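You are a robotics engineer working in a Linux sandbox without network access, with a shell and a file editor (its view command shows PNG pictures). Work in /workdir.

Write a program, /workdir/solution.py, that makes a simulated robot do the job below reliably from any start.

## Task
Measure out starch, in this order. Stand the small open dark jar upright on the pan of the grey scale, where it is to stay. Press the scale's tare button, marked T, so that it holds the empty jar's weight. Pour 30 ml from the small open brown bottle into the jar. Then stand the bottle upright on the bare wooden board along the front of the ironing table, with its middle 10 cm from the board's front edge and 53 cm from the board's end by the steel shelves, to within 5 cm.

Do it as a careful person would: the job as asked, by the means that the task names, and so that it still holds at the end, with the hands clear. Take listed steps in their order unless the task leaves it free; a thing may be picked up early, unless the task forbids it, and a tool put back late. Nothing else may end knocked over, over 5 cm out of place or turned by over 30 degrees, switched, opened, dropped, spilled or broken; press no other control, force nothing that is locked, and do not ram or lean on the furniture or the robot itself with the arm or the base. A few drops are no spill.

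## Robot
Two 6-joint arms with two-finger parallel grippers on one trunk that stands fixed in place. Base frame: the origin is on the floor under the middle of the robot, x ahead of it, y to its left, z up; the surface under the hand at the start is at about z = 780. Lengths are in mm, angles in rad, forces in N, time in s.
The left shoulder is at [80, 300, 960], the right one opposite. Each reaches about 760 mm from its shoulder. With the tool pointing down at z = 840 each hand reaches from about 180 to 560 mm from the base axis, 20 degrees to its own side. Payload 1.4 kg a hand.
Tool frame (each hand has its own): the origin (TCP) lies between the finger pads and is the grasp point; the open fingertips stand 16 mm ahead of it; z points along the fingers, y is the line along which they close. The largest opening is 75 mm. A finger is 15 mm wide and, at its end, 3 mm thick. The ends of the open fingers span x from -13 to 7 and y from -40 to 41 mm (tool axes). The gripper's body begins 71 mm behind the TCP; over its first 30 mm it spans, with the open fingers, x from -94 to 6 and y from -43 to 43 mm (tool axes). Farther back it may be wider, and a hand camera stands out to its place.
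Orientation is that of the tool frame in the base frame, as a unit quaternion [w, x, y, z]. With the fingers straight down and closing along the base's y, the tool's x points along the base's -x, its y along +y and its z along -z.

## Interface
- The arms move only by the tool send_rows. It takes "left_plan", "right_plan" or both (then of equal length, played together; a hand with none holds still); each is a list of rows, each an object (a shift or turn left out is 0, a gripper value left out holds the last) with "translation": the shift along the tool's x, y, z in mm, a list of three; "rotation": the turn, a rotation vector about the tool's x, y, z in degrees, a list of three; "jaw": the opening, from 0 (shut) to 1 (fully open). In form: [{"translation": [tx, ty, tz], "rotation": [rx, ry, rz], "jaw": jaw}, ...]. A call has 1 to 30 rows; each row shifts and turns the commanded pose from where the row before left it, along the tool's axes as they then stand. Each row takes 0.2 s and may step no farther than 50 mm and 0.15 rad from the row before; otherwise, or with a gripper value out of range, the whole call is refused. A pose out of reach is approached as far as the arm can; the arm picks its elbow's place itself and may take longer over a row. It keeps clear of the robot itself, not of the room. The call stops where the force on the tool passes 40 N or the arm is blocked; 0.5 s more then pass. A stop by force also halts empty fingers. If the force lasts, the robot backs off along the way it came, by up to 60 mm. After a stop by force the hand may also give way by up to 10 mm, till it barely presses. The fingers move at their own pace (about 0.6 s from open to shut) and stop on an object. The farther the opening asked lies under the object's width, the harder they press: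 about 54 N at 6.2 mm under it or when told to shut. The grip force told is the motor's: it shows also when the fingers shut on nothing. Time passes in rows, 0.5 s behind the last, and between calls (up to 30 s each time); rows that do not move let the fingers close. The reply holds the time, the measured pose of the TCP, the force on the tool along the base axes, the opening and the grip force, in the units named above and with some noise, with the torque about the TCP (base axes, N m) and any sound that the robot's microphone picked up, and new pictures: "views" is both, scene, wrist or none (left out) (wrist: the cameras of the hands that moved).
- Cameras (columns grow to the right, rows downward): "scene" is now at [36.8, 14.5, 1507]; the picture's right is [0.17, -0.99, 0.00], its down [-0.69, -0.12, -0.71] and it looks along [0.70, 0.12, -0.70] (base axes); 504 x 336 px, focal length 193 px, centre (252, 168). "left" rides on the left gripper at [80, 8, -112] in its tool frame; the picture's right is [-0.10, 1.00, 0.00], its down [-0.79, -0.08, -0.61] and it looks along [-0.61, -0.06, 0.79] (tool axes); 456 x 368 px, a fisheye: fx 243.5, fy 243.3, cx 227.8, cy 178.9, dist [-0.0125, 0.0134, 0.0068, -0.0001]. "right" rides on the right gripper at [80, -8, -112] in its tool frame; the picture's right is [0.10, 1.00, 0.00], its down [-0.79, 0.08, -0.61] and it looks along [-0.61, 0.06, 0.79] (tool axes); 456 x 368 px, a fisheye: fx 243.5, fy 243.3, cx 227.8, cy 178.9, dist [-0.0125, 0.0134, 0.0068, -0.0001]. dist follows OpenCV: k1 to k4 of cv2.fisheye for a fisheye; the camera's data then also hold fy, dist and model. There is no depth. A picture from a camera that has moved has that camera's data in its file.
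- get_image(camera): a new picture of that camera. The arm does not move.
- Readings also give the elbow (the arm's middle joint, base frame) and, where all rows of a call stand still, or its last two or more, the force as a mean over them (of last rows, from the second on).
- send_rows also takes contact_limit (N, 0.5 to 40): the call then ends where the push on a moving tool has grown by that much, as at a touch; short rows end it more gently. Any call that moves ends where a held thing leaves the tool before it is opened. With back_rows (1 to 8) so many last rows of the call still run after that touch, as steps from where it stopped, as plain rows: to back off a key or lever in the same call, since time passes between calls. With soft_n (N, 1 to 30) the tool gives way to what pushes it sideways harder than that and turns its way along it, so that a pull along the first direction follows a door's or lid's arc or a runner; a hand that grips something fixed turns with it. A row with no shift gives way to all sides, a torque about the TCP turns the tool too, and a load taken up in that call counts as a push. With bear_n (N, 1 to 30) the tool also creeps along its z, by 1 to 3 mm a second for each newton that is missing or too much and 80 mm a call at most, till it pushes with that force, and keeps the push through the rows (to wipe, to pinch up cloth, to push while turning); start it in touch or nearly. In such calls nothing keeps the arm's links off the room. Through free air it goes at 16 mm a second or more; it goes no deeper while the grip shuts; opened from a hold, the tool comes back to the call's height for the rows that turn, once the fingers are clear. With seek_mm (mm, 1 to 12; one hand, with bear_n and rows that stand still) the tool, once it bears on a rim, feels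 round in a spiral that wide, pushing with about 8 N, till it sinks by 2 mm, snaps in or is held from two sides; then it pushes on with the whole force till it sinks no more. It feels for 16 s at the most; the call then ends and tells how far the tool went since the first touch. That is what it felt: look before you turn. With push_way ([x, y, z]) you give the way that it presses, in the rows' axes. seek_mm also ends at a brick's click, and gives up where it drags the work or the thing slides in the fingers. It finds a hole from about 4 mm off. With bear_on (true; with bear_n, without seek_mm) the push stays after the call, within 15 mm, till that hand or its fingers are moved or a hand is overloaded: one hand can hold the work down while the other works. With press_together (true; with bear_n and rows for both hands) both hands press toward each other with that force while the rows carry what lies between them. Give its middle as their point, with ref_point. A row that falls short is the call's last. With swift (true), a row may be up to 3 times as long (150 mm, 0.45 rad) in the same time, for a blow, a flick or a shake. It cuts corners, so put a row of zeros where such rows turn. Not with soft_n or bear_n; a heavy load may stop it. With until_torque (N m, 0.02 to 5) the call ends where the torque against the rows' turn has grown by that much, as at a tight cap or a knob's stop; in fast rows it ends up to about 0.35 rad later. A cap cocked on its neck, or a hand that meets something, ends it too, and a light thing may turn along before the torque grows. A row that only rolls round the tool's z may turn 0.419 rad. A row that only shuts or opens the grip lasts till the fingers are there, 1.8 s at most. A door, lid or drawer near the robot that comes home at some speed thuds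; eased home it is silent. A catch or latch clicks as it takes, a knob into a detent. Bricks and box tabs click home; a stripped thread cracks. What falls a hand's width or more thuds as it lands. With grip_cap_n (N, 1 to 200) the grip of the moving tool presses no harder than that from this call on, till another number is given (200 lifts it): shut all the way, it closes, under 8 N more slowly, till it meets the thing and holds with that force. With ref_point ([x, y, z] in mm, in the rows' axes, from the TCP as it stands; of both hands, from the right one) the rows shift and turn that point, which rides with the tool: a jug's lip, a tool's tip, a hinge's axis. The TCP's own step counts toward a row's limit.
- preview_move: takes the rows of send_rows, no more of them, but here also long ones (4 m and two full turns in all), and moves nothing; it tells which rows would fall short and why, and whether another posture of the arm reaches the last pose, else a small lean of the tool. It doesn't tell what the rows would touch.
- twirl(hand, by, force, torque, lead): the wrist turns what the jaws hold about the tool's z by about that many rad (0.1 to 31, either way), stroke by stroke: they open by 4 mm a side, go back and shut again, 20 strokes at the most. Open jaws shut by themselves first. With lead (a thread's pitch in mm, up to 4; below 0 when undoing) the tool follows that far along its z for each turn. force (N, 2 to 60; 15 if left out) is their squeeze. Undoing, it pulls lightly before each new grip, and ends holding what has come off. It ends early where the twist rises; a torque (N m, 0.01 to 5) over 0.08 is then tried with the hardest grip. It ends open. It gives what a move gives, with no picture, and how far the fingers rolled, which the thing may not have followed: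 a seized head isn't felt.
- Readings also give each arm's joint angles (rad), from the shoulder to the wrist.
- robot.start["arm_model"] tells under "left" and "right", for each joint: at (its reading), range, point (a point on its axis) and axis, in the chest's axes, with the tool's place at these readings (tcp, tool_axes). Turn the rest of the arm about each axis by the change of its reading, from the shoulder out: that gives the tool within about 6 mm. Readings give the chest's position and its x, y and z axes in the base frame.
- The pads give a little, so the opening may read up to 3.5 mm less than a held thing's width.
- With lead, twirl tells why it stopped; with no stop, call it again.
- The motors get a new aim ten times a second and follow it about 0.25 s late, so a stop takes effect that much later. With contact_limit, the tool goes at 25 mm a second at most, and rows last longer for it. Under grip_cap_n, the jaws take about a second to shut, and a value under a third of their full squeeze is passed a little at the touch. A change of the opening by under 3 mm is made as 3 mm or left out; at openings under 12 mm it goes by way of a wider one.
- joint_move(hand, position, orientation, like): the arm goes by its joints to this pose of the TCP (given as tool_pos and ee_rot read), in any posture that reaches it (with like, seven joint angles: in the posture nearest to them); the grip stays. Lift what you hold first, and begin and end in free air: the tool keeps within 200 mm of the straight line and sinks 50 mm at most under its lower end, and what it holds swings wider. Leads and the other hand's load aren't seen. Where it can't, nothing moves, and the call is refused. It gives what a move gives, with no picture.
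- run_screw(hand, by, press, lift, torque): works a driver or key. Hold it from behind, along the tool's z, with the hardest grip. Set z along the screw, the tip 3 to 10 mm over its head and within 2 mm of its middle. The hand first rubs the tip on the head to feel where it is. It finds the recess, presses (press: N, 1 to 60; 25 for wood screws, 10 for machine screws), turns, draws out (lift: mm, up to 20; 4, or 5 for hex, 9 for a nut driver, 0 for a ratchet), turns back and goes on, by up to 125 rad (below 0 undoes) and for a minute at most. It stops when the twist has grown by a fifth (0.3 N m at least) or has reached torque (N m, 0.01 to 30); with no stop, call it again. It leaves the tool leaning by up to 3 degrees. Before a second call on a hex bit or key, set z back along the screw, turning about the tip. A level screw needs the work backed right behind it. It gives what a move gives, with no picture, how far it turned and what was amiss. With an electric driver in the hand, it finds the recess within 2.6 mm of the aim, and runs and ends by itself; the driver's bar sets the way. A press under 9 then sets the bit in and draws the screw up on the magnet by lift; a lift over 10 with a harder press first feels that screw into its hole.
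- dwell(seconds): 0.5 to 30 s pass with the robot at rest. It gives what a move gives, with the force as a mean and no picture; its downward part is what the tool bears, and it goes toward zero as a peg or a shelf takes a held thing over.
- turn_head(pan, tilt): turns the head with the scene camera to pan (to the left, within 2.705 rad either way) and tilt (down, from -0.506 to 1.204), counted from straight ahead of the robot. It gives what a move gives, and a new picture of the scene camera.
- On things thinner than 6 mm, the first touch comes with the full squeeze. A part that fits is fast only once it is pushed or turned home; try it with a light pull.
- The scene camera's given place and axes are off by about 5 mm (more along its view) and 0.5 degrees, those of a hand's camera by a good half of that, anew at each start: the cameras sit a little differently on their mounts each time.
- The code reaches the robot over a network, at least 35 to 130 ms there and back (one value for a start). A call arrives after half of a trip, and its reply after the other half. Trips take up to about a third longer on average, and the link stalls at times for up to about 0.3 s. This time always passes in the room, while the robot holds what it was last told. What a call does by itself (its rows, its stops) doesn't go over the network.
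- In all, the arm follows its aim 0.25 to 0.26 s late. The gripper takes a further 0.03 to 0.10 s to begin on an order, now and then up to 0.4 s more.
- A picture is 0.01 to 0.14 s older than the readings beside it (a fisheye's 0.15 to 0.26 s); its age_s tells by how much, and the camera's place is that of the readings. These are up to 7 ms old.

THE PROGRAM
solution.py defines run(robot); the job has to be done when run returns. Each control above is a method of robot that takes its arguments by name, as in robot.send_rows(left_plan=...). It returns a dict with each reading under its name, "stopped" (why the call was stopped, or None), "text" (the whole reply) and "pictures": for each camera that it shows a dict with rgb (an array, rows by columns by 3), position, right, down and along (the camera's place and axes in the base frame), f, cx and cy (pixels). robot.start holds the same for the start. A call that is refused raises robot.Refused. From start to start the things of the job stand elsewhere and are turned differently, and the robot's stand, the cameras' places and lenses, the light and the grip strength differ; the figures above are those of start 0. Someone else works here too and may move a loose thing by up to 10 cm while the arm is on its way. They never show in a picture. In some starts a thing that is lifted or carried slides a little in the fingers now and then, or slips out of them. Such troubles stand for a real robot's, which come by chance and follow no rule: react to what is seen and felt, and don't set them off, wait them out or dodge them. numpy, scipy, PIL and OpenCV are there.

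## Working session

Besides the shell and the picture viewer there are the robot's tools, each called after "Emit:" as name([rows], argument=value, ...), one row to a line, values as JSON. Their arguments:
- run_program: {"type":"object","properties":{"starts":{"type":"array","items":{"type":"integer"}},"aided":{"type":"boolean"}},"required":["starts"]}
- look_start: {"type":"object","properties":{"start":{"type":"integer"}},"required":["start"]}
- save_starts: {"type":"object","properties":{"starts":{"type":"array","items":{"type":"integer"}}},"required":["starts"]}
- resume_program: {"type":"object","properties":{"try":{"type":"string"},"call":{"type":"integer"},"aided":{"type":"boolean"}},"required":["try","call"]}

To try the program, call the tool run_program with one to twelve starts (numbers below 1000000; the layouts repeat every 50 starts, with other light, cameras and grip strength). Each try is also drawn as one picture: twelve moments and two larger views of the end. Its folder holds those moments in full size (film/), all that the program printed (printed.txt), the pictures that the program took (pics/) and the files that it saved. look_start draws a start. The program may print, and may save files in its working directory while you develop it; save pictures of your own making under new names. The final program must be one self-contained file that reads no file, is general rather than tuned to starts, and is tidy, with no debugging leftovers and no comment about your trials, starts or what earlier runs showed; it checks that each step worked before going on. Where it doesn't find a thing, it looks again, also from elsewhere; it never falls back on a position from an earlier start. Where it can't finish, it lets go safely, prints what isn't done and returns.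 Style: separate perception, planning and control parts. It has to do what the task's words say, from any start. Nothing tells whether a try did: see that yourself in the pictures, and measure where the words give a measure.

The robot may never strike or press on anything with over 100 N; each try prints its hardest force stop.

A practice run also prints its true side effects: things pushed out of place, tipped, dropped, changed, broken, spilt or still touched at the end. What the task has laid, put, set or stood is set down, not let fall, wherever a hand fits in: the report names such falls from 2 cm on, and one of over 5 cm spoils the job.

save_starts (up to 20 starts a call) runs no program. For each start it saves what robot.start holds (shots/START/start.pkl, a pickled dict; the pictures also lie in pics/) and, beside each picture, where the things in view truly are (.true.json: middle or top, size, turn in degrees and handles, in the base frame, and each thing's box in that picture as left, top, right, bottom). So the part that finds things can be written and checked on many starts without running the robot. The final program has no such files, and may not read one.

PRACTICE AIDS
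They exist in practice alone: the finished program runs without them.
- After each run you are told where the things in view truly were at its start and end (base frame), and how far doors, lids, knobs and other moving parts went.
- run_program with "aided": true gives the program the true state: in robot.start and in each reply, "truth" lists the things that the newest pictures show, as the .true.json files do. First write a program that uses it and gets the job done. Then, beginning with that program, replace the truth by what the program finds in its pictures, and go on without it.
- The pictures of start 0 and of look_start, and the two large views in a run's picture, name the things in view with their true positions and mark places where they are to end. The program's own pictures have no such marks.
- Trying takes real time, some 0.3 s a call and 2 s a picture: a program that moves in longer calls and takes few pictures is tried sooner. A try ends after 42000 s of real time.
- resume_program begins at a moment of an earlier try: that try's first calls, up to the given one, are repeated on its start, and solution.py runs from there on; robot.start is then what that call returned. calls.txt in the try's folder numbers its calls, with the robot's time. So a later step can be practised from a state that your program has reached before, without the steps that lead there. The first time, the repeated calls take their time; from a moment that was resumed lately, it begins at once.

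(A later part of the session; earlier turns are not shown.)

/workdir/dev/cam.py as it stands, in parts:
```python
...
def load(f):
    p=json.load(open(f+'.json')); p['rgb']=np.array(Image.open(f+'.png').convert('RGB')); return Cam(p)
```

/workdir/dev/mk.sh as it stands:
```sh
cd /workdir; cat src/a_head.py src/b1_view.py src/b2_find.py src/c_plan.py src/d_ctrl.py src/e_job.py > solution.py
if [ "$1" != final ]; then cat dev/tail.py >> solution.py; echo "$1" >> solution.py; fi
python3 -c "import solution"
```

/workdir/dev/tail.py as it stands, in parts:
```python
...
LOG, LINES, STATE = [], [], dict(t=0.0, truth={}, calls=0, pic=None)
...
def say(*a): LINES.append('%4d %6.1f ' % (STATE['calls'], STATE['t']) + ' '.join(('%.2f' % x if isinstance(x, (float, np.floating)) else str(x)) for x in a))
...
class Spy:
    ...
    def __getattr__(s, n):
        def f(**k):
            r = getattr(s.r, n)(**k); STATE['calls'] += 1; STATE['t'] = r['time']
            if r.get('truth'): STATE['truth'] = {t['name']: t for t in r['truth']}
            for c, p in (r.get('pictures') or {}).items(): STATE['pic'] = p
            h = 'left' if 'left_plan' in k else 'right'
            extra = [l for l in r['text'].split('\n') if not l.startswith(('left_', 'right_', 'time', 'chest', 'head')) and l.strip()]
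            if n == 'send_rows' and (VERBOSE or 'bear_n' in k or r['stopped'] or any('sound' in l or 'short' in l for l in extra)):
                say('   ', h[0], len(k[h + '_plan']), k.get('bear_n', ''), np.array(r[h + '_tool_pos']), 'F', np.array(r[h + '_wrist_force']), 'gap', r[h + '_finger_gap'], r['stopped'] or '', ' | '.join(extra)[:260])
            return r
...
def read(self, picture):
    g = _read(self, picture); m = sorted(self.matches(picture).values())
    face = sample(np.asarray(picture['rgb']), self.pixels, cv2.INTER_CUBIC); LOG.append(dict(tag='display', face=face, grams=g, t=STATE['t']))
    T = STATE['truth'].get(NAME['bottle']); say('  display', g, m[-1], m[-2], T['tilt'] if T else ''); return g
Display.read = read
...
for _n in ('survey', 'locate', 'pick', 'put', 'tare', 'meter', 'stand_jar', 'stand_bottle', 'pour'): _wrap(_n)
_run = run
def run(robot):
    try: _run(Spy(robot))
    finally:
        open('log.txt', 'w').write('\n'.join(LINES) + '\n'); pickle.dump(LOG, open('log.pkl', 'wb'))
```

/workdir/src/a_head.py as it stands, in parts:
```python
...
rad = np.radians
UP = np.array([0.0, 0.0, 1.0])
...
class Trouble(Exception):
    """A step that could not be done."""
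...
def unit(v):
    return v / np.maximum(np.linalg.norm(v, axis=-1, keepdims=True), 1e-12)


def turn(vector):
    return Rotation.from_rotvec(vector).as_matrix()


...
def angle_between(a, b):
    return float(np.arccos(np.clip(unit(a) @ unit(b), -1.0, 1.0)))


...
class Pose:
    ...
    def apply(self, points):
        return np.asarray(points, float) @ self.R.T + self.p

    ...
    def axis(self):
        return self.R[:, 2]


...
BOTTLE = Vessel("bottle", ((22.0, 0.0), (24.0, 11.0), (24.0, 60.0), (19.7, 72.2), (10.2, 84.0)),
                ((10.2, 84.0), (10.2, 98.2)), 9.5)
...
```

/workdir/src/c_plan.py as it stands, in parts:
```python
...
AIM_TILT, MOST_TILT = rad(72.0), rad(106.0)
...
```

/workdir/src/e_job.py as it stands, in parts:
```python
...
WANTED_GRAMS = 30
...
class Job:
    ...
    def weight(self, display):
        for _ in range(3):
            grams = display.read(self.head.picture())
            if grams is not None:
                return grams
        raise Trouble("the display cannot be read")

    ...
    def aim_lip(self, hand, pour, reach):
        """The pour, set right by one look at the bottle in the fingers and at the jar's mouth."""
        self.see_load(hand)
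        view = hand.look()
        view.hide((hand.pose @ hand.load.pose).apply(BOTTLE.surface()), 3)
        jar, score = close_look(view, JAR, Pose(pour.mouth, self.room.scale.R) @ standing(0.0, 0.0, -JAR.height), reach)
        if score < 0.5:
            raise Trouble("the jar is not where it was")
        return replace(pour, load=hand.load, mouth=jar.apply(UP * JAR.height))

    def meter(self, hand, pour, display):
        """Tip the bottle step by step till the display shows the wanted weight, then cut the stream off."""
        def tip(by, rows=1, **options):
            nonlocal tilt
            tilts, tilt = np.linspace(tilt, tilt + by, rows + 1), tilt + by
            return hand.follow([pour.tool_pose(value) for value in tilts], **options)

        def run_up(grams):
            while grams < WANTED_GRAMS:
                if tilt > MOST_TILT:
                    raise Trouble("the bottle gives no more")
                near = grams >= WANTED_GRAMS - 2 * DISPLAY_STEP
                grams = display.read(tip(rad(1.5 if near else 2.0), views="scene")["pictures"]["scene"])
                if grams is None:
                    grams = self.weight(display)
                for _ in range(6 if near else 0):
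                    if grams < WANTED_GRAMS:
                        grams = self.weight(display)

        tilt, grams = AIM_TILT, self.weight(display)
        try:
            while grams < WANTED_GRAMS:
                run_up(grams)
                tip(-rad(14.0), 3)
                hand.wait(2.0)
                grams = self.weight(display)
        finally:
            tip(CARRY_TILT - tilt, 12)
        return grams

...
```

```bash
cd /workdir && sed -e 's/[a-z]* joints allow a turn[^]]*\]//' runs/010_start0/log.txt | cut -c1-230 | sed -n 14,260p
```

```text
   7   23.8     r 24  [404.8 106.3 885.7] F [0.9 2.4 1.1] gap 75.00  
   8   24.6     r 1  [401.9 106.8 881.7] F [1.  1.7 0.3] gap 75.00  
   9   24.6   look #1 jar 0.76 mid [472.6  94.  816. ] d [-3.3 -3.2  2.1] lean [1.7 0.5] (array([467., 100., 814.]), 0)
  10   25.8     r 1  [399.7 102.7 882.5] F [-1.2 -4.7 -0.7] gap 75.00  
  11   26.6     r 1  [401.7 105.8 888.3] F [-3.  -5.9 -0.7] gap 75.00  
  12   28.8     r 8  [438.3  98.  856.3] F [-0.8 -0.5  0.9] gap 75.00  
  13   29.6     r 1  [438.3  97.6 850.8] F [-1.7 -2.2 -0.8] gap 75.00  
  14   30.4     r 1  [440.8 101.7 853.2] F [-1.1  0.7  0. ] gap 75.00  
  15   31.2     r 1  [439.8  99.1 852.3] F [-1.7 -1.  -0.8] gap 75.00  
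  16   31.2   look #2 jar 0.77 mid [473.9  92.9 816.3] d [ 2.4 -1.5  0.2] lean [-0.2  1.1] (array([467., 100., 814.]), 0)
  17   33.6     r 7  [469.9  91.9 824.7] F [-6.  -7.6  0.7] gap 75.00  
  18   34.4     r 1  [474.5  94.1 826.8] F [-2.5 -4.   0.8] gap 75.00  
  19   35.2     r 1  [475.3  93.7 824.2] F [-4.3 -4.8  1.1] gap 75.00  
  20   35.2   look #3 jar 0.80 mid [470.8  94.5 818.5] d [-2.8  1.7  2.2] lean [-0.7  1. ] (array([467., 100., 814.]), 0)
  21   36.4     r 1  [473.5  95.2 824.6] F [ 4.9  7.4 -0.2] gap 75.00  
  22   37.2     r 1  [470.2  91.9 819.6] F [ 2.3  3.6 -1.6] gap 75.00  
  23   38.8     r 5  [470.2  93.4 821.9] F [ 3.9  4.3 -1.4] gap 75.00  
  24   39.6     r 1  [469.7  92.6 823. ] F [ 1.7  2.4 -3.1] gap 75.00  
  25   41.4     r 4  [469.3  92.9 823.8] F [0.1 0.8 0.4] gap 46.30  
  26   43.6     r 8  [468.8  93.2 857. ] F [ 2.9  5.1 -2.9] gap 46.30  
  27   43.6   held #4 jar 0.69 mid [ 3.4 -2.5  1.2] top [-21.9  -3.1 -21.5] ang -48.0 at [467.3  90.8 853.7] (array([465.,  95., 848.]), 0)
  27   43.6 put right [ 620.7 -224.9  895.8]
  28   46.9     r 10  [468.   93.3 960.2] F [-0.1 -1.6 -2.1] gap 46.30  
  29   52.7     r 26  [ 619.3 -222.   968.3] F [9.6 4.6 1. ] gap 46.30  
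  30   53.5     r 1  [ 620.7 -223.   971.4] F [-5.2 -1.3 -2.1] gap 46.30  
  31   53.5   held #5 jar 0.78 mid [ 3.4 -2.9  0.7] top [-21.9  -3.7 -22. ] ang -48.2 at [ 617.7 -224.2  968.3] (array([ 618., -219.,  967.]), 4)
  32   55.9     r 6  [ 622.5 -223.8  963.4] F [1.7 0.5 2.1] gap 46.30  
  33   57.5     r 5  [ 622.3 -223.8  954.6] F [0.1 1.  1.3] gap 46.30  
  34   59.3     r 6 2.00 [ 621.8 -223.4  936.3] F [-3.4 -1.1  0.2] gap 46.30  
  35   61.1     r 6 2.00 [ 625.3 -224.6  930.5] F [1.9 2.6 4.7] gap 46.30  
  36   62.9     r 6 2.00 [ 625.5 -224.7  930.4] F [1.7 1.5 3.9] gap 46.30  
  37   64.5     r 4  [ 624.7 -224.4  924.4] F [0.7 0.9 2.6] gap 75.00  
  38   67.3     r 11  [ 565.7 -180.   965.6] F [ 0.3  0.1 -1.1] gap 75.00  
  39   69.0     r 5  [ 563.1 -180.7  998.1] F [-1.8 -0.7 -2.3] gap 75.00  
  40   72.8     r 16  [ 281.2 -440.3 1034.8] F [ 3.6 -1.1  4.3] gap 75.00  
  41   73.6     r 1  [ 278.9 -438.6 1031.5] F [-0.5  0.  -0.1] gap 75.00  
  41   73.6 survey
  42   74.8   find scale 0.72 [ 649.8 -206.9  897.2]
  42   74.8   find jar 0.93 [ 636.5 -226.   896.6]
  42   74.8   find bottle 0.60 [502.2 260.9 780. ]
  42   74.8   truth #6 (array([ 623., -220.,  926.]), 3) (array([497., 263., 829.]), 0) goal [373.1  52.3 780. ]
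  42   74.8 tare
  44   81.1     r 12  [ 428.1 -249.7  924.5] F [ 0.1 -1.1  1.9] gap 75.00  
  45   81.9     r 1  [ 428.8 -250.7  920.1] F [-2.1 -1.6  0.9] gap 75.00  
  46   82.7     r 1  [ 431.8 -251.2  921.2] F [-0.4  0.2 -0.8] gap 75.00  
  47   84.5     r 4  [ 431.9 -251.4  921.3] F [-2.2 -0.8 -1.3] gap 0.00  
  48   84.5   button #7 0.77 [ 470.3 -255.5  844.8]
  49   87.0     r 7  [ 441.9 -251.4  896.8] F [2.1 1.4 2.3] gap 0.00  
  50   87.8     r 1  [ 437.9 -253.8  890.5] F [-0.5  0.8  0.8] gap 0.00  
  51   87.8   button #8 0.68 [ 470.6 -256.5  844.1]
  52   90.0     r 6  [ 446.6 -256.5  864.4] F [-1.9 -0.2  0.7] gap 0.00  
  53   90.8     r 1  [ 450.4 -256.1  867.5] F [-7.4 -0.6  0.1] gap 0.00  
  54   91.6     r 1  [ 453.4 -255.   869.7] F [-6.4 -1.8  0. ] gap 0.00  
  55   92.4     r 1  [ 453.9 -254.6  870.1] F [-1.6 -0.2  0.5] gap 0.00  
  56   94.2     r 6 8.00 [ 461.4 -254.9  852.4] F [-4.6  0.7  1.4] gap 0.00  
  57   96.0     r 6 8.00 [ 463.4 -255.   850.3] F [-9.5 -0.4  8.5] gap 0.00   | heard: click
  58   97.8     r 6 8.00 [ 463.5 -255.1  850.1] F [-10.5   0.3   9.8] gap 0.00  
  59   99.6     r 6  [ 460.4 -254.6  853.1] F [ 4.4  0.8 -0.1] gap 0.00  
  60  101.2     r 5  [ 455.  -254.8  871.8] F [ 2.6  0.1 -0.6] gap 0.00  
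  61  102.0     r 1  [ 450.6 -255.6  870. ] F [ 0.9  0.2 -0.2] gap 0.00  
  62  102.0   display 0 0.95 0.90 0
  63  104.1     r 7  [ 417.4 -253.   917.1] F [ 1.5  0.2 -1.6] gap 0.00  
  64  106.1     r 4  [ 415.2 -252.8  916.2] F [-0.2 -0.7 -0.7] gap 75.00  
  65  109.1     r 12  [ 280.4 -439.3 1028.1] F [ 0.4  1.4 -2.9] gap 75.00  
  65  109.1 survey
  66  110.4   find scale 0.72 [ 649.8 -206.4  897.2]
  66  110.4   find jar 0.93 [ 636.5 -225.5  896.6]
  66  110.4   find bottle 0.56 [502.2 264.9 780. ]
  66  110.4   truth #10 (array([ 623., -220.,  926.]), 3) (array([497., 263., 829.]), 0) goal [373.1  52.3 780. ]
  66  110.4 pour
  66  110.4 pick left m17
  67  115.7     l 13  [465.9 296.8 916.3] F [3.3 1.1 1.9] gap 75.00  
  68  116.5     l 1  [465.6 293.9 911.2] F [3.4 0.3 2.5] gap 75.00  
  69  116.5   look #11 bottle 0.70 mid [499.5 258.7 823.6] d [-5.4 -4.2 -5.4] lean [ 3.2 -2.3] (array([497., 263., 829.]), 0)
  70  118.5     l 5  [464.1 283.  904.1] F [-4.3  0.6 -0.4] gap 75.00  
  71  119.3     l 1  [466.  283.2 907.4] F [-8.4  1.  -2. ] gap 75.00  
  72  121.5     l 8  [485.8 271.3 867.1] F [-2.6  1.6  1.9] gap 75.00  
  73  122.4     l 1  [484.2 271.1 861.8] F [1.9 0.7 2. ] gap 75.00  
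  74  122.4   look #12 bottle 0.70 mid [499.6 261.6 826.8] d [0.5 2.7 3.2] lean [ 2.7 -2. ] (array([497., 263., 829.]), 0)
  75  124.8     l 7  [496.7 262.1 825.3] F [-2.7  1.4  1.2] gap 75.00  
  76  125.6     l 1  [499.4 261.7 824.8] F [-1.6  1.4  1.4] gap 75.00  
  77  125.6   look #13 bottle 0.66 mid [500.  261.8 828.9] d [ 0.7 -0.   2.1] lean [ 2.3 -1.8] (array([497., 263., 829.]), 0)
  78  126.7     l 1  [500.4 261.5 826. ] F [-4.  -0.2 -0.1] gap 75.00  
  79  128.3     l 4  [500.7 261.2 826.2] F [0.4 0.7 0.3] gap 45.20  
  80  130.5     l 8  [495.1 262.6 848.3] F [-0.3  0.2 -4.1] gap 45.20  
  81  132.1     l 5  [502.  261.3 861.9] F [ 6.7  0.4 -1.9] gap 45.20  
  82  132.1   held #14 bottle 0.71 mid [-1.   2.1 -4.1] top [-25.5   1.8 -46.6] ang -30.0 at [502.5 263.6 866. ] (array([499., 264., 864.]), 0)
  82  132.1 put left [410.  80. 780.]
  83  137.0     l 18  [412.1  81.3 862.5] F [ 7.  -2.4 -2.1] gap 45.20  
  84  137.8     l 1  [409.4  79.  861.8] F [-0.2 -0.9  0.8] gap 45.20  
  85  137.8   held #15 bottle 0.76 mid [-1.9  1.1 -3.7] top [-26.9   1.  -46. ] ang -30.6 at [410.5  79.2 866. ] (array([407.,  81., 863.]), 3)
  86  140.2     l 6  [408.3  77.1 852.7] F [0.7 0.1 1.2] gap 45.20  
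  87  141.9     l 5  [408.   79.3 843.7] F [-3.4 -0.5 -0.3] gap 45.20  
  88  143.7     l 6 2.00 [408.4  79.2 828.2] F [-1.1 -0.2  2.4] gap 45.20  
  89  145.5     l 6 2.00 [408.4  79.  828.1] F [1.9 0.3 5.7] gap 45.20  
  90  147.5     l 4  [408.1  78.8 828.5] F [0.5 0.2 0. ] gap 75.00  
  91  150.3     l 11  [405.2 128.2 895.2] F [ 1.5 -0.1 -2.3] gap 75.00  
  92  155.2     l 21  [ 283.8  440.6 1029.6] F [ 1.7 -0.5 -0.3] gap 75.00  
  93  155.9     l 1  [ 279.6  441.2 1030.6] F [3.1 1.7 2.8] gap 75.00  
  93  155.9 survey
  94  157.0   find scale 0.72 [ 649.8 -206.5  897.4]
  94  157.0   find jar 0.93 [ 636.4 -225.7  896.8]
  94  157.0   find bottle 0.72 [415.   76.5 780. ]
  94  157.0   truth #16 (array([ 623., -220.,  926.]), 3) (array([407.,  78., 829.]), 0) goal [373.1  52.3 780. ]
  94  157.0 pour
  95  160.0 pick right m16
  96  164.1     r 17  [ 439.3 -258.1 1004.2] F [-2.1 -1.4 -0.2] gap 75.00  
  97  168.1     r 17  [357.3  97.  927.7] F [-1.5 -6.9  0.2] gap 75.00  
  98  168.9     r 1  [361.4 101.8 900.7] F [-0.6 -0.2  2.5] gap 75.00  
  99  169.7     r 1  [361.2  98.9 897.5] F [1.3 4.8 0.9] gap 75.00  
 100  169.7   look #17 bottle 0.62 mid [410.7  78.1 831.4] d [-5.5  1.2  2.3] lean [1.5 0.4] (array([407.,  78., 829.]), 0)
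 101  171.0     r 1  [359.8  98.4 900.5] F [-2.3 -7.2 -2.8] gap 75.00  
 102  171.8     r 1  [358.1 100.5 899.2] F [-2.  -2.6 -0.4] gap 75.00  
 103  174.0     r 8  [386.1  93.1 867.5] F [-0.6  0.8  0.8] gap 75.00  
 104  174.8     r 1  [384.5  87.9 858. ] F [-4.3 -9.6  0.9] gap 75.00  
 105  175.6     r 1  [385.1  88.  858.5] F [-2.6 -6.2 -0.3] gap 75.00  
 106  176.4     r 1  [385.9  89.4 860.3] F [-0.4 -0.3 -0.8] gap 75.00  
 107  176.4   look #18 bottle 0.63 mid [411.2  78.9 831.2] d [ 1.3  0.1 -0.2] lean [0.6 1.3] (array([407.,  78., 829.]), 0)
 108  179.0     r 7  [410.2  79.3 826.9] F [ -5.1 -10.2   1.8] gap 75.00  
 109  179.8     r 1  [410.8  79.3 826.3] F [-1.3 -2.1  1.9] gap 75.00  
 110  179.8   look #19 bottle 0.73 mid [410.8  80.7 835.9] d [-0.8  2.6  4.8] lean [1.1 0.3] (array([407.,  78., 829.]), 0)
 111  181.0     r 1  [410.8  79.3 826.5] F [-0.3  0.3 -0.6] gap 75.00  
 112  181.8     r 1  [411.4  79.4 827.3] F [ 0.1  3.2 -1.6] gap 75.00  
 113  183.6     r 4  [411.4  79.3 827. ] F [-1.8 -1.5 -0.2] gap 44.50  
 114  185.8     r 8  [410.7  76.4 850.3] F [ 0.9  1.9 -2.7] gap 44.50  
 115  187.4     r 5  [411.1  79.2 862.6] F [-0.4 -1.  -2.9] gap 44.50  
 116  187.4   held #20 bottle 0.73 mid [ 1.9 -2.1 -2.5] top [ 32.6  -2.2 -40.9] ang 38.6 at [412.   81.2 865.7] (array([408.,  80., 864.]), 1)
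 117  190.8     r 10  [411.1  79.5 959.4] F [-0.6  0.  -2.9] gap 44.50  
 118  196.4     r 25  [ 612.9 -185.9 1039.6] F [8.7 2.7 2.9] gap 44.50  
 119  197.2     r 1  [ 615.  -184.  1041.6] F [5.9 1.1 1. ] gap 44.50  
 120  197.2   held #21 bottle 0.67 mid [ 2.2 -1.4 -2.4] top [ 32.9  -2.4 -40.7] ang 38.6 at [ 615.6 -186.2 1044.3] (array([ 612., -188., 1046.]), 53)
 121  197.2   look #22 jar 0.72 mid [ 626.1 -218.3  925. ] d [-8.2  9.8 -5.6] lean [-3.5 -4.2] (array([ 623., -220.,  926.]), 3)
 122  201.0     r 10  [ 634.8 -169.3 1010.3] F [-1.4 -0.9  0.1] gap 44.50  
 123  202.6     r 5  [ 635.7 -167.1  995.5] F [-5.7 -2.4 -1.8] gap 44.50  
 124  202.6   held #23 bottle 0.66 mid [ 4.3 -2.2 -4.7] top [ 33.8  -2.4 -43.9] ang 37.0 at [ 636.4 -171.6 1000.4] (array([ 632., -173., 1000.]), 53)
 125  202.6   look #24 jar 0.72 mid [ 625.3 -217.7  927.4] d [-1.   5.6  2.6] lean [-2.6 -3.6] (array([ 623., -220.,  926.]), 3)
 126  206.2     r 10  [ 636.5 -158.1  964.4] F [ 1.3  0.5 -0.7] gap 44.50  
 127  207.8     r 5  [ 636.2 -158.5  978.1] F [ 5.   0.7 -1.3] gap 44.50  
 128  207.8   held #25 bottle 0.69 mid [ 4.7 -2.3 -4.7] top [ 34.1  -2.6 -44. ] ang 36.8 at [ 637.1 -164.3  981.9] (array([ 633., -162.,  981.]), 66)
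 129  207.8   look #26 jar 0.65 mid [ 626.8 -219.4  926. ] d [ 0.8  3.  -1.3] lean [-2.9 -3.6] (array([ 623., -220.,  926.]), 3)
 130  211.0     r 8  [ 636.7 -158.7  969. ] F [ 5.1  0.4 -0.5] gap 44.50  
 131  211.0   held #27 bottle 0.73 mid [ 3.  -2.1 -4. ] top [ 33.4  -2.8 -42.6] ang 38.1 at [ 637.1 -163.2  972.1] (array([ 633., -163.,  972.]), 73)
 132  211.0   look #28 jar 0.71 mid [ 626.1 -223.   927.8] d [-1.7 -1.1  1.8] lean [-1.9  0.1] (array([ 623., -220.,  926.]), 3)
 133  212.9     r 1  [ 636.7 -161.   970.6] F [-0.7  1.  -2.5] gap 44.50  
 134  213.7     r 1  [ 637.1 -162.1  970.7] F [ 0.5 -0.3 -2.9] gap 44.50  
 134  213.7 meter right m9
 135  213.7   display 0 0.95 0.89 73
 136  214.8     r 1  [ 638.4 -162.3  972.6] F [9.8 2.5 0.7] gap 44.50  
 136  214.8   display 0 0.95 0.89 75
 137  215.6     r 1  [ 638.  -162.3  972.6] F [9.6 2.4 0. ] gap 44.50  
 137  215.6   display 0 0.95 0.89 77
 138  216.4     r 1  [ 636.8 -162.2  971.3] F [-0.5 -0.6 -1.5] gap 44.50  
 138  216.4   display 0 0.95 0.89 79
 139  217.2     r 1  [ 637.4 -162.2  972.2] F [ 6.6  0.8 -0.8] gap 44.50  
 139  217.2   display 0 0.95 0.89 81
 140  218.1     r 1  [ 637.7 -161.5  973.4] F [10.9  2.5  0.1] gap 44.50  
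 140  218.1   display 0 0.95 0.89 83
 141  219.0     r 1  [ 637.6 -162.4  976.1] F [ 6.3  0.8 -0.1] gap 44.50  
 141  219.0   display 0 0.95 0.89 85
 142  219.8     r 1  [ 638.  -163.5  976.4] F [ 0.1  0.  -2.1] gap 44.50  
 142  219.8   display 0 0.95 0.89 87
 143  220.6     r 1  [ 639.  -163.   978.9] F [9.3 2.1 0. ] gap 44.40  
 143  220.6   display 10 0.94 0.90 89
 144  221.4     r 1  [ 639.2 -162.9  980.4] F [ 3.4  0.1 -1.7] gap 44.40  
 144  221.4   display 10 0.94 0.90 91
 145  222.3     r 1  [ 638.9 -162.7  983.7] F [ 9.5  0.4 -0.8] gap 44.40  
 145  222.3   display 15 0.94 0.90 93
 146  223.2     r 1  [ 639.3 -163.5  985.6] F [ 8.8  1.6 -0.5] gap 44.30  
 146  223.2   display 25 0.94 0.90 95
 147  224.0     r 1  [ 639.4 -164.   987.1] F [ 5.1  0.1 -0.6] gap 44.30  
 147  224.0   display 30 0.95 0.91 97
 148  225.2     r 3  [ 638.1 -163.6  985.3] F [ 0.6 -0.4 -0.8] gap 44.30  
 150  227.8   display 35 0.94 0.91 84
 151  230.9     r 12  [ 636.4 -170.7 1011.5] F [-8.9 -1.8 -3.2] gap 44.30  
 151  230.9 ## The scale shows 35 g of starch.
 152  232.9     r 7  [ 612.3 -178.9 1028.9] F [10.7  2.   3.5] gap 44.30  
 152  232.9 put right [373.1  52.3 780. ]
 153  238.7     r 25  [369.1  47.1 964.4] F [-0.7 -6.1 -1.5] gap 44.30  
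 154  241.3     r 10  [372.2  52.4 862.8] F [-1.5 -3.4  1.7] gap 44.30  
 155  242.1     r 1  [371.2  50.  857.5] F [ 0.2 -2.5  1.3] gap 44.30  
 156  242.1   held #43 bottle 0.67 mid [ 2.5 -1.8 -2.3] top [ 32.5  -2.9 -41.2] ang 37.6 at [372.5  51.3 860.9] (array([368.,  51., 859.]), 2)
 157  244.2     r 5  [373.7  51.4 848.2] F [-0.2  1.1  0.9] gap 44.30  
 158  245.0     r 1  [372.6  50.8 846.2] F [ 0.8 -0.2  2.4] gap 44.30  
 159  246.8     r 6 2.00 [372.7  50.3 829.1] F [0.2 0.5 1.2] gap 44.30  
 160  248.6     r 6 2.00 [373.2  50.5 827.6] F [-2.  -2.1  3.9] gap 44.30  
 161  250.4     r 6 2.00 [373.2  50.6 827.6] F [-1.7  0.2  3.8] gap 44.30  
 162  252.4     r 4  [373.1  50.2 828.4] F [-1.7 -2.2  0.2] gap 75.00  
 163  255.2     r 11  [323.9  74.2 881.4] F [ 0.2 -0.9 -1.3] gap 75.00  
 164  256.9     r 5  [322.9  74.5 918.1] F [ 0.5  1.  -2.2] gap 75.00  
 165  260.7     r 16  [ 416.9 -250.5  990. ] F [2.8 1.  0.2] gap 75.00  
 166  264.5     r 16  [ 276.7 -440.3 1025.6] F [ 5.2 -2.2  3.4] gap 75.00  
 167  265.3     r 1  [ 277.9 -438.8 1026.4] F [-1.7  0.1 -1.1] gap 75.00  
 168  266.1     r 1  [ 280.8 -440.3 1031.1] F [ 0.7 -2.1 -0.7] gap 75.00  
 168  266.1 survey
 169  267.4   find scale 0.73 [ 650.2 -206.4  897.1]
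 169  267.4   find jar 0.93 [ 636.8 -225.5  896.4]
 169  267.4   find bottle 0.76 [379.   48.5 780. ]
 169  267.4   truth #44 (array([ 623., -220.,  926.]), 3) (array([372.,  52., 829.]), 0) goal [373.1  52.3 780. ]
```

View /workdir/runs/010_start0/film.png

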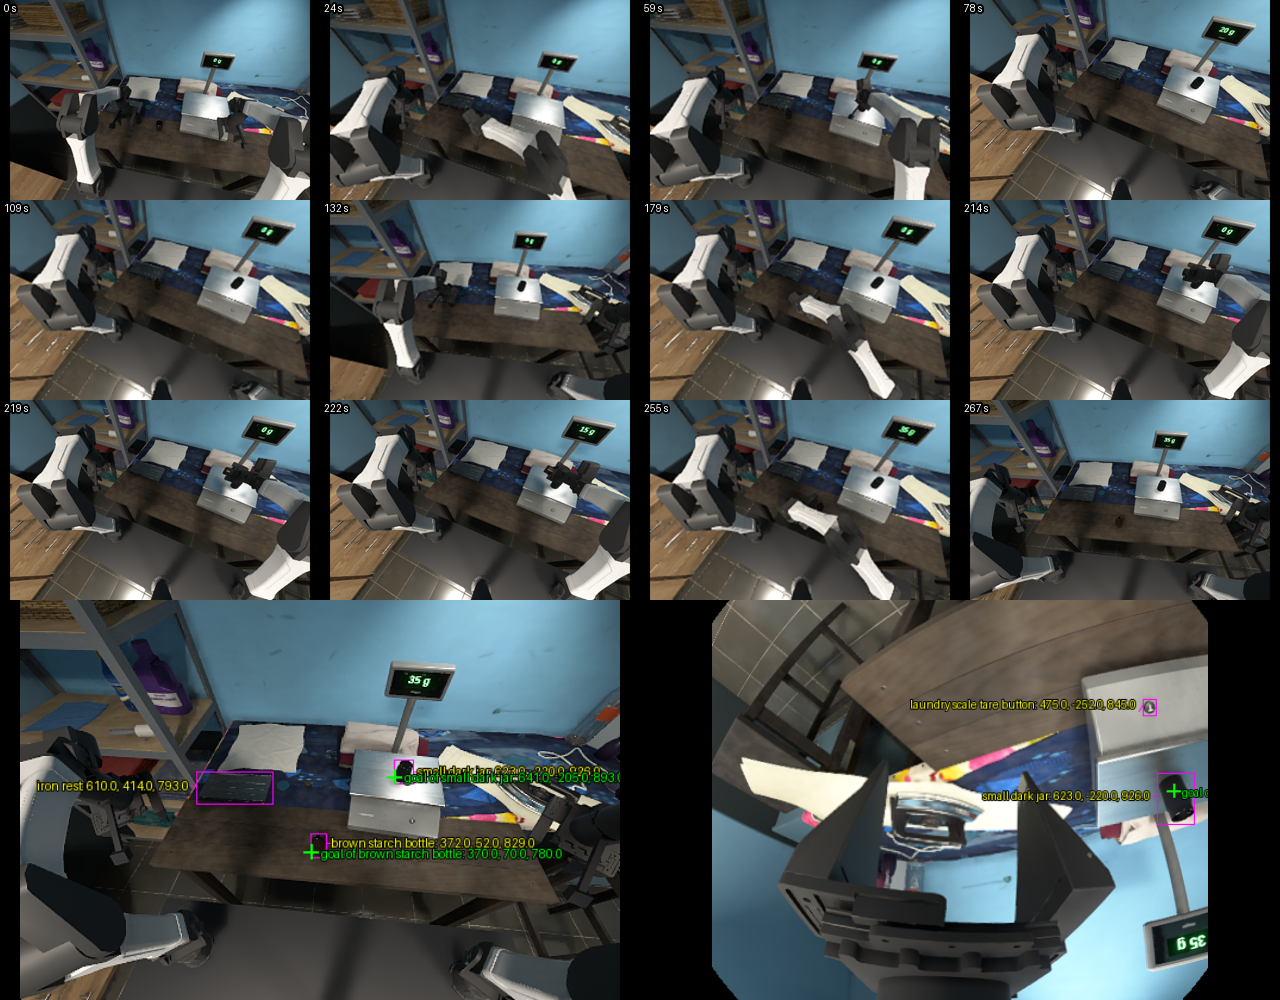

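```bash
cd /workdir && python3 - <<'EOF'
p='src/e_job.py'; s=open(p).read()
old=s[s.index("        def run_up(grams):"):s.index("        tilt, grams = AIM_TILT")]
s=s.replace(old,'''        def run_up(grams):
            while grams < WANTED_GRAMS:
                if tilt > MOST_TILT:
                    raise Trouble("the bottle gives no more")
                reply = tip(rad(2.0 if grams < WANTED_GRAMS / 2 else 0.8), views="scene")
                grams = display.read(reply["pictures"]["scene"])
                if grams is None:
                    grams = self.weight(display)

''')
open(p,'w').write(s)
p='dev/tail.py'; s=open(p).read()
s=s.replace('''            return r
        return f
''','''            if n == 'send_rows': MOVES.append((STATE['calls'], h, k, {q: r[q] for q in r if q.startswith(h)}, r['stopped']))
            if STATE.get('pour') and n == 'send_rows':
                pour, hand = STATE['pour']; w, x, y, z = r['right_ee_rot']; b = Pose(np.array(r['right_tool_pos']), Rotation.from_quat([x, y, z, w]).as_matrix()) @ pour.load.pose
                lip = b.apply(UP * BOTTLE.height) + BOTTLE.mouth * unit(b.axis * b.axis[2] - UP) - pour.mouth
                STATE['lip'] = (np.degrees(angle_between(b.axis, UP)), *(lip @ turn(UP * pour.heading))); STATE['trace'].append(STATE['lip'])
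            return r
        return f
MOVES = []
''')
s=s.replace("""T['tilt'] if T else ''); return g""","""T['tilt'] if T else '', np.array(STATE.get('lip', ()))); return g""")
s=s.replace('''_run = run
''','''_meter = Job.meter
def meter(self, hand, pour, display):
    STATE['pour'] = (pour, hand); STATE['trace'] = []
    try: return _meter(self, hand, pour, display)
    finally:
        T = np.array([t for t in STATE['trace'] if t[0] > 79]).reshape(-1, 4); STATE['pour'] = None; STATE['lip'] = ()
        if len(T): say('  lip', T.min(0), T.max(0))
Job.meter = meter
_run = run
''')
s=s.replace("pickle.dump(LOG, open('log.pkl', 'wb'))","pickle.dump(LOG, open('log.pkl', 'wb')); pickle.dump(MOVES, open('moves.pkl', 'wb'))")
s=s.replace("and l.strip()]","and l.strip() and 'allow a turn' not in l]")
open(p,'w').write(s)
EOF
sh dev/mk.sh
```

```text
(no output)
```

Emit:
run_program(starts=[1,4,13,14], aided=true)

```text
start 1: the program ran to its end; ended at 331 s after 239 calls; force stops 0; side effects: none; picture: runs/011_start1/film.png
truly, at the start (base frame, mm): small dark jar middle [433.0, 31.0, 814.0], turned 6.0 degrees; laundry scale pan top [641.0, -156.0, 892.0], turned -95.0 degrees; laundry scale tare button middle [475.0, -201.0, 845.0], slid to -0.0 (shut 0.0, open 2.0); brown starch bottle middle [305.0, 196.0, 829.0], turned -133.0 degrees; bare front board top [410.0, 20.0, 780.0], turned -90.0 degrees; iron rest middle [610.0, 319.0, 793.0], turned -90.0 degrees; laundry scale middle [617.0, -153.0, 996.0], turned -95.0 degrees; small jar's cap middle [640.0, 129.0, 787.0], turned -90.0 degrees; starch bottle's cap middle [660.0, 29.0, 787.0], turned -90.0 degrees
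truly, at the end (base frame, mm): small dark jar middle [608.0, -193.0, 925.0], turned 55.0 degrees; laundry scale pan top [641.0, -156.0, 892.0], turned -95.0 degrees; laundry scale tare button middle [475.0, -201.0, 845.0], slid to -0.0 (shut 0.0, open 2.0); brown starch bottle middle [372.0, 121.0, 829.0], turned -125.0 degrees; bare front board top [410.0, 20.0, 780.0], turned -90.0 degrees; iron rest middle [610.0, 319.0, 793.0], turned -90.0 degrees
truly, parts that move: laundry scale tare button slides from 0 (shut) to 2 (open) mm: -0 at the start, -0 to 2 on the way, -0 at the end
[224 297s] The scale shows 35 g of starch.

start 4: the program ran to its end; ended at 259 s after 168 calls; force stops 0; side effects: none; picture: runs/011_start4/film.png
truly, at the start (base frame, mm): small dark jar middle [444.0, 71.0, 814.0], turned -119.0 degrees; laundry scale pan top [723.0, -200.0, 897.0], turned -91.0 degrees; laundry scale tare button middle [561.0, -257.0, 845.0], slid to -0.0 (shut 0.0, open 2.0); brown starch bottle middle [412.0, 273.0, 829.0], turned -175.0 degrees; bare front board top [460.0, -30.0, 780.0], turned -90.0 degrees; laundry scale middle [696.0, -199.0, 1000.0], turned -91.0 degrees; iron rest middle [660.0, 406.0, 793.0], turned -90.0 degrees; small jar's cap middle [690.0, 216.0, 787.0], turned -90.0 degrees
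truly, at the end (base frame, mm): small dark jar middle [636.0, -235.0, 925.0], turned -134.0 degrees; laundry scale pan top [723.0, -200.0, 897.0], turned -91.0 degrees; laundry scale tare button middle [561.0, -257.0, 845.0], slid to -0.0 (shut 0.0, open 2.0); brown starch bottle middle [397.0, 95.0, 829.0], turned 161.0 degrees; bare front board top [460.0, -30.0, 780.0], turned -90.0 degrees
truly, parts that move: laundry scale tare button slides from 0 (shut) to 2 (open) mm: -0 at the start, -0 to 2 on the way, -0 at the end
[151 224s] The scale shows 30 g of starch.

start 13: the program ran to its end; ended at 276 s after 172 calls; force stops 0; side effects: none; picture: runs/011_start13/film.png
truly, at the start (base frame, mm): small dark jar middle [568.0, 149.0, 814.0], turned -174.0 degrees; laundry scale pan top [691.0, -156.0, 893.0], turned -95.0 degrees; laundry scale tare button middle [525.0, -202.0, 845.0], slid to -0.0 (shut 0.0, open 2.0); brown starch bottle middle [440.0, 256.0, 829.0], turned 150.0 degrees; bare front board top [460.0, 20.0, 780.0], turned -90.0 degrees; iron rest middle [660.0, 412.0, 793.0], turned -90.0 degrees; small jar's cap middle [690.0, 222.0, 787.0], turned -90.0 degrees; laundry scale middle [667.0, -153.0, 997.0], turned -95.0 degrees; starch bottle's cap middle [710.0, 122.0, 787.0], turned -90.0 degrees
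truly, at the end (base frame, mm): small dark jar middle [619.0, -199.0, 924.0], turned 104.0 degrees; laundry scale pan top [691.0, -155.0, 893.0], turned -95.0 degrees; laundry scale tare button middle [525.0, -202.0, 845.0], slid to -0.0 (shut 0.0, open 2.0); brown starch bottle middle [422.0, 107.0, 829.0], turned 127.0 degrees; bare front board top [460.0, 20.0, 780.0], turned -90.0 degrees
truly, parts that move: laundry scale tare button slides from 0 (shut) to 2 (open) mm: -0 at the start, -0 to 2 on the way, -0 at the end
[156 242s] The scale shows 35 g of starch.

start 14: the program ran to its end; ended at 317 s after 193 calls; force stops 0; side effects: none; picture: runs/011_start14/film.png
truly, at the start (base frame, mm): small dark jar middle [461.0, 148.0, 814.0], turned 128.0 degrees; laundry scale pan top [571.0, -150.0, 891.0], turned -95.0 degrees; laundry scale tare button middle [405.0, -195.0, 845.0], slid to -0.0 (shut 0.0, open 2.0); brown starch bottle middle [288.0, 368.0, 829.0], turned -95.0 degrees; bare front board top [360.0, 20.0, 780.0], turned -90.0 degrees; iron rest middle [560.0, 406.0, 793.0], turned -90.0 degrees; laundry scale middle [548.0, -148.0, 996.0], turned -95.0 degrees; small jar's cap middle [590.0, 216.0, 787.0], turned -90.0 degrees; green scarf middle [783.0, -129.0, 833.0], its own corners [[703.0, 54.0, 818.0], [674.0, -310.0, 807.0], [691.0, -297.0, 815.0], [708.0, 51.0, 823.0]], 22% lying open; maroon wrap middle [790.0, -130.0, 850.0], its own corners [[707.0, 56.0, 831.0], [699.0, -304.0, 830.0], [694.0, -303.0, 832.0], [714.0, 52.0, 842.0]], 23% lying open; striped towel middle [797.0, -133.0, 814.0], its own corners [[714.0, 56.0, 809.0], [677.0, -294.0, 798.0], [682.0, -297.0, 803.0], [725.0, 48.0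, 818.0]], 23% lying open; iron's heat dial middle [601.0, -695.0, 838.0], turned to 0.0 degrees (shut 0.0, open 270.0)
truly, at the end (base frame, mm): small dark jar middle [578.0, -142.0, 926.0], turned 106.0 degrees; laundry scale pan top [571.0, -150.0, 891.0], turned -95.0 degrees; laundry scale tare button middle [405.0, -195.0, 845.0], slid to -0.0 (shut 0.0, open 2.0); brown starch bottle middle [326.0, 128.0, 829.0], turned 99.0 degrees; bare front board top [360.0, 20.0, 780.0], turned -90.0 degrees; iron rest middle [560.0, 406.0, 793.0], turned -90.0 degrees; laundry scale middle [548.0, -148.0, 996.0], turned -95.0 degrees; small jar's cap middle [590.0, 216.0, 787.0], turned -90.0 degrees
truly, parts that move: laundry scale tare button slides from 0 (shut) to 2 (open) mm: -0 at the start, -0 to 2 on the way, -0 at the end; iron's heat dial turns from 0 (shut) to 270 (open) degrees: 0 at the start, 0 to 0 on the way, 0 at the end
[150 237s] The scale shows 30 g of starch.
```

```bash
cd /workdir; for s in 1 4 13 14; do echo == $s; grep -E "display|lip|##|meter" runs/011_start$s/log.txt | grep -v "display 0 .* 7[0-9] " | cut -c1-120; done
```

```text
== 1
  61  102.9   display 0 0.95 0.90 0 []
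 142  219.4 meter right m14
 147  222.6   display 30 0.95 0.92 79 [79.4 -8.   1.2  3.5]
 150  226.7   display 0 0.95 0.91 66 [66.5 -5.5 -0.9 25.4]
 151  227.5   display 0 0.95 0.91 67 [67.4 -7.2  0.6 24.8]
 152  228.3   display 0 0.95 0.91 69 [69.3 -8.1 -0.6 14. ]
 156  231.4   display 15 0.94 0.91 77 [77.1 -8.   1.9  2.8]
 157  232.2   display 20 0.89 0.88 78 [78.2 -8.1  1.8  2.3]
 158  233.0   display 15 0.94 0.92 79 [78.9 -8.   1.8  2.5]
 159  233.8   display 50 0.95 0.93 79 [79.7 -8.3  1.8  2.5]
 162  237.6   display 0 0.95 0.91 66 [66.5 -5.9 -0.7 25.8]
 163  238.4   display 0 0.95 0.91 68 [68.  -7.8  0.5 24.7]
 164  239.2   display 0 0.95 0.91 69 [69.5 -7.8 -0.7 13. ]
 167  241.6   display 30 0.95 0.92 75 [75.5 -7.9  1.   2.2]
 170  245.3   display 0 0.95 0.91 62 [62.7 -5.8 -1.  34.8]
 171  246.1   display 0 0.95 0.91 63 [63.7 -7.1  0.8 30.1]
 172  247.1   display 0 0.95 0.91 65 [65.4 -8.3  0.  16.7]
 173  247.9   display 0 0.95 0.91 67 [67.4 -8.2  0.5 11. ]
 174  248.7   display 0 0.95 0.91 69 [69.2 -7.6  0.5  4.9]
 177  251.3   display 40 0.94 0.91 75 [75.2 -8.8  0.4  1.4]
 180  255.1   display 0 0.95 0.91 62 [62.4 -6.5  0.1 36.4]
 181  256.0   display 0 0.95 0.91 64 [63.8 -9.  -0.1 29.8]
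 182  256.8   display 0 0.95 0.91 65 [65.5 -8.5  0.3 21.3]
 183  257.6   display 0 0.95 0.91 67 [67.2 -7.4 -0.4 13.1]
 184  258.4   display 0 0.95 0.91 69 [69.3 -8.3  1.1  8.8]
 188  261.5   display 25 0.95 0.92 77 [77.2 -8.5  2.9  1.5]
 190  263.1   display 55 0.95 0.93 80 [80.3 -8.7  2.3  1.7]
 193  266.9   display 0 0.95 0.91 67 [67.  -5.6 -0.1 22.5]
 194  267.8   display 0 0.95 0.91 68 [68.5 -7.   1.  18.2]
 199  271.7   display 35 0.96 0.92 78 [78.1 -9.   1.1  0.8]
 202  275.5   display 0 0.95 0.91 65 [65.5 -5.9 -1.2 28.7]
 203  276.3   display 0 0.95 0.91 66 [66.6 -6.4 -1.1 23.6]
 204  277.1   display 0 0.95 0.91 68 [68.4 -8.5 -0.8 17.9]
 210  281.9   display 0 0.95 0.91 80 [80.2 -8.7 -0.3 -3.5]
 211  282.7   display 0 0.95 0.91 82 [82.1 -8.1 -0.3 -3.2]
 212  283.5   display 0 0.95 0.91 84 [84.2 -8.   1.  -3.6]
 213  284.2   display 0 0.95 0.91 86 [86.1 -8.5  0.4 -3.6]
 214  285.0   display 0 0.95 0.91 88 [88.3 -8.7  0.2 -4.3]
 215  285.8   display 0 0.95 0.91 90 [90.  -8.2  1.1 -3.6]
 216  286.6   display 10 0.94 0.91 92 [92.2 -7.5  1.2 -3.6]
 217  287.4   display 10 0.94 0.91 94 [94.  -8.5  1.5 -3.6]
 218  288.2   display 20 0.94 0.92 96 [96.4 -8.4  1.3 -3.4]
 219  288.9   display 25 0.95 0.92 97 [97.  -8.5  1.9 -2.1]
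 220  289.7   display 30 0.95 0.92 98 [98.1 -8.6  1.7 -1.6]
 223  293.6   display 35 0.96 0.92 85 [85.1 -7.3  0.6 10.2]
 224  296.6   lip [79.4 -8.7 -0.3 -4.3] [98.1 -7.3  2.3 10.2]
 224  296.6 ## The scale shows 35 g of starch.
== 4
  57   96.5   display 0 0.95 0.91 0 []
 133  205.9 meter right m9
 138  210.1   display 0 0.95 0.91 80 [79.8 -8.5 -0.7 10.4]
 139  210.9   display 0 0.95 0.91 82 [81.8 -8.1 -0.5  9.6]
 140  211.7   display 0 0.95 0.91 85 [84.2 -8.6 -0.4 10.6]
 141  212.5   display 0 0.95 0.91 87 [85.9 -9.2 -1.1  8.7]
 142  213.2   display 0 0.95 0.91 88 [87.8 -8.3 -0.2  9.2]
 143  214.0   display 10 0.95 0.91 91 [90.2 -9.1 -0.2  9.5]
 144  214.8   display 15 0.94 0.91 93 [92.1 -9.   0.3  8.1]
 145  215.8   display 20 0.95 0.91 94 [93.  -8.9  0.5  9.6]
 146  216.5   display 25 0.95 0.92 95 [93.9 -9.1  0.6 10.1]
 147  217.3   display 30 0.95 0.92 95 [94.6 -9.8  1.5 11.4]
 150  221.0   display 30 0.95 0.92 82 [81.5 -5.8  0.8 21.4]
 151  224.1   lip [79.8 -9.8 -1.1  8.1] [94.6 -5.8  1.5 21.4]
 151  224.1 ## The scale shows 30 g of starch.
== 13
  61  108.2   display 0 0.95 0.88 0 []
 137  220.8 meter right m14
 142  225.5   display 0 0.95 0.89 80 [79.8 -7.8  2.4 12.5]
 143  226.4   display 0 0.95 0.89 82 [81.8 -7.8  2.8 11.6]
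 144  227.2   display 0 0.95 0.89 83 [83.4 -7.7  1.5  9. ]
 145  228.2   display 0 0.95 0.89 86 [85.8 -8.1  2.2 10.7]
 146  229.2   display 0 0.95 0.89 88 [87.7 -7.4  0.6  8.1]
 147  230.1   display 10 0.94 0.90 90 [89.6 -7.1  2.6 10.4]
 148  231.0   display 15 0.93 0.89 92 [91.8 -8.   2.  10. ]
 149  231.8   display 20 0.94 0.90 93 [92.6 -7.6  1.8  9.8]
 150  232.7   display 25 0.94 0.90 94 [93.5 -8.4  2.9 11.4]
 151  233.6   display 25 0.94 0.90 94 [94.2 -8.1  2.3 10.2]
 152  234.4   display 30 0.95 0.91 95 [95.1 -8.2  2.2 10.8]
 155  238.3   display 35 0.94 0.90 82 [81.9 -5.6  1.2 27. ]
 156  241.5   lip [79.8 -8.4  0.6  8.1] [95.1 -5.6  2.9 27. ]
 156  241.5 ## The scale shows 35 g of starch.
== 14
  55   96.5   display 0 0.95 0.89 0 []
 133  220.1 meter right m16
 138  223.6   display 0 0.95 0.88 81 [79.9 -8.3 -0.  11.2]
 139  224.4   display 0 0.95 0.88 84 [82.1 -8.4  0.7 10.7]
 140  225.3   display 0 0.95 0.88 85 [83.9 -8.3  1.4 10.7]
 141  226.1   display 0 0.95 0.88 88 [86.1 -8.9  1.  10.7]
 142  227.0   display 10 0.94 0.90 90 [88.1 -7.7  1.7 10.6]
 143  227.8   display 10 0.93 0.90 92 [90.3 -8.2  2.3  9.8]
 144  228.7   display 20 0.94 0.90 94 [92.3 -9.2  2.  10.2]
 145  229.5   display 25 0.93 0.90 95 [93.4 -9.3  2.7 11. ]
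 146  230.3   display 30 0.94 0.90 95 [93.9 -9.2  2.5 11.2]
 149  234.2   display 30 0.94 0.90 83 [81.3 -7.  -0.3 26.3]
 150  237.4   lip [79.9 -9.3 -0.3  9.8] [93.9 -7.   2.7 26.3]
 150  237.4 ## The scale shows 30 g of starch.
```

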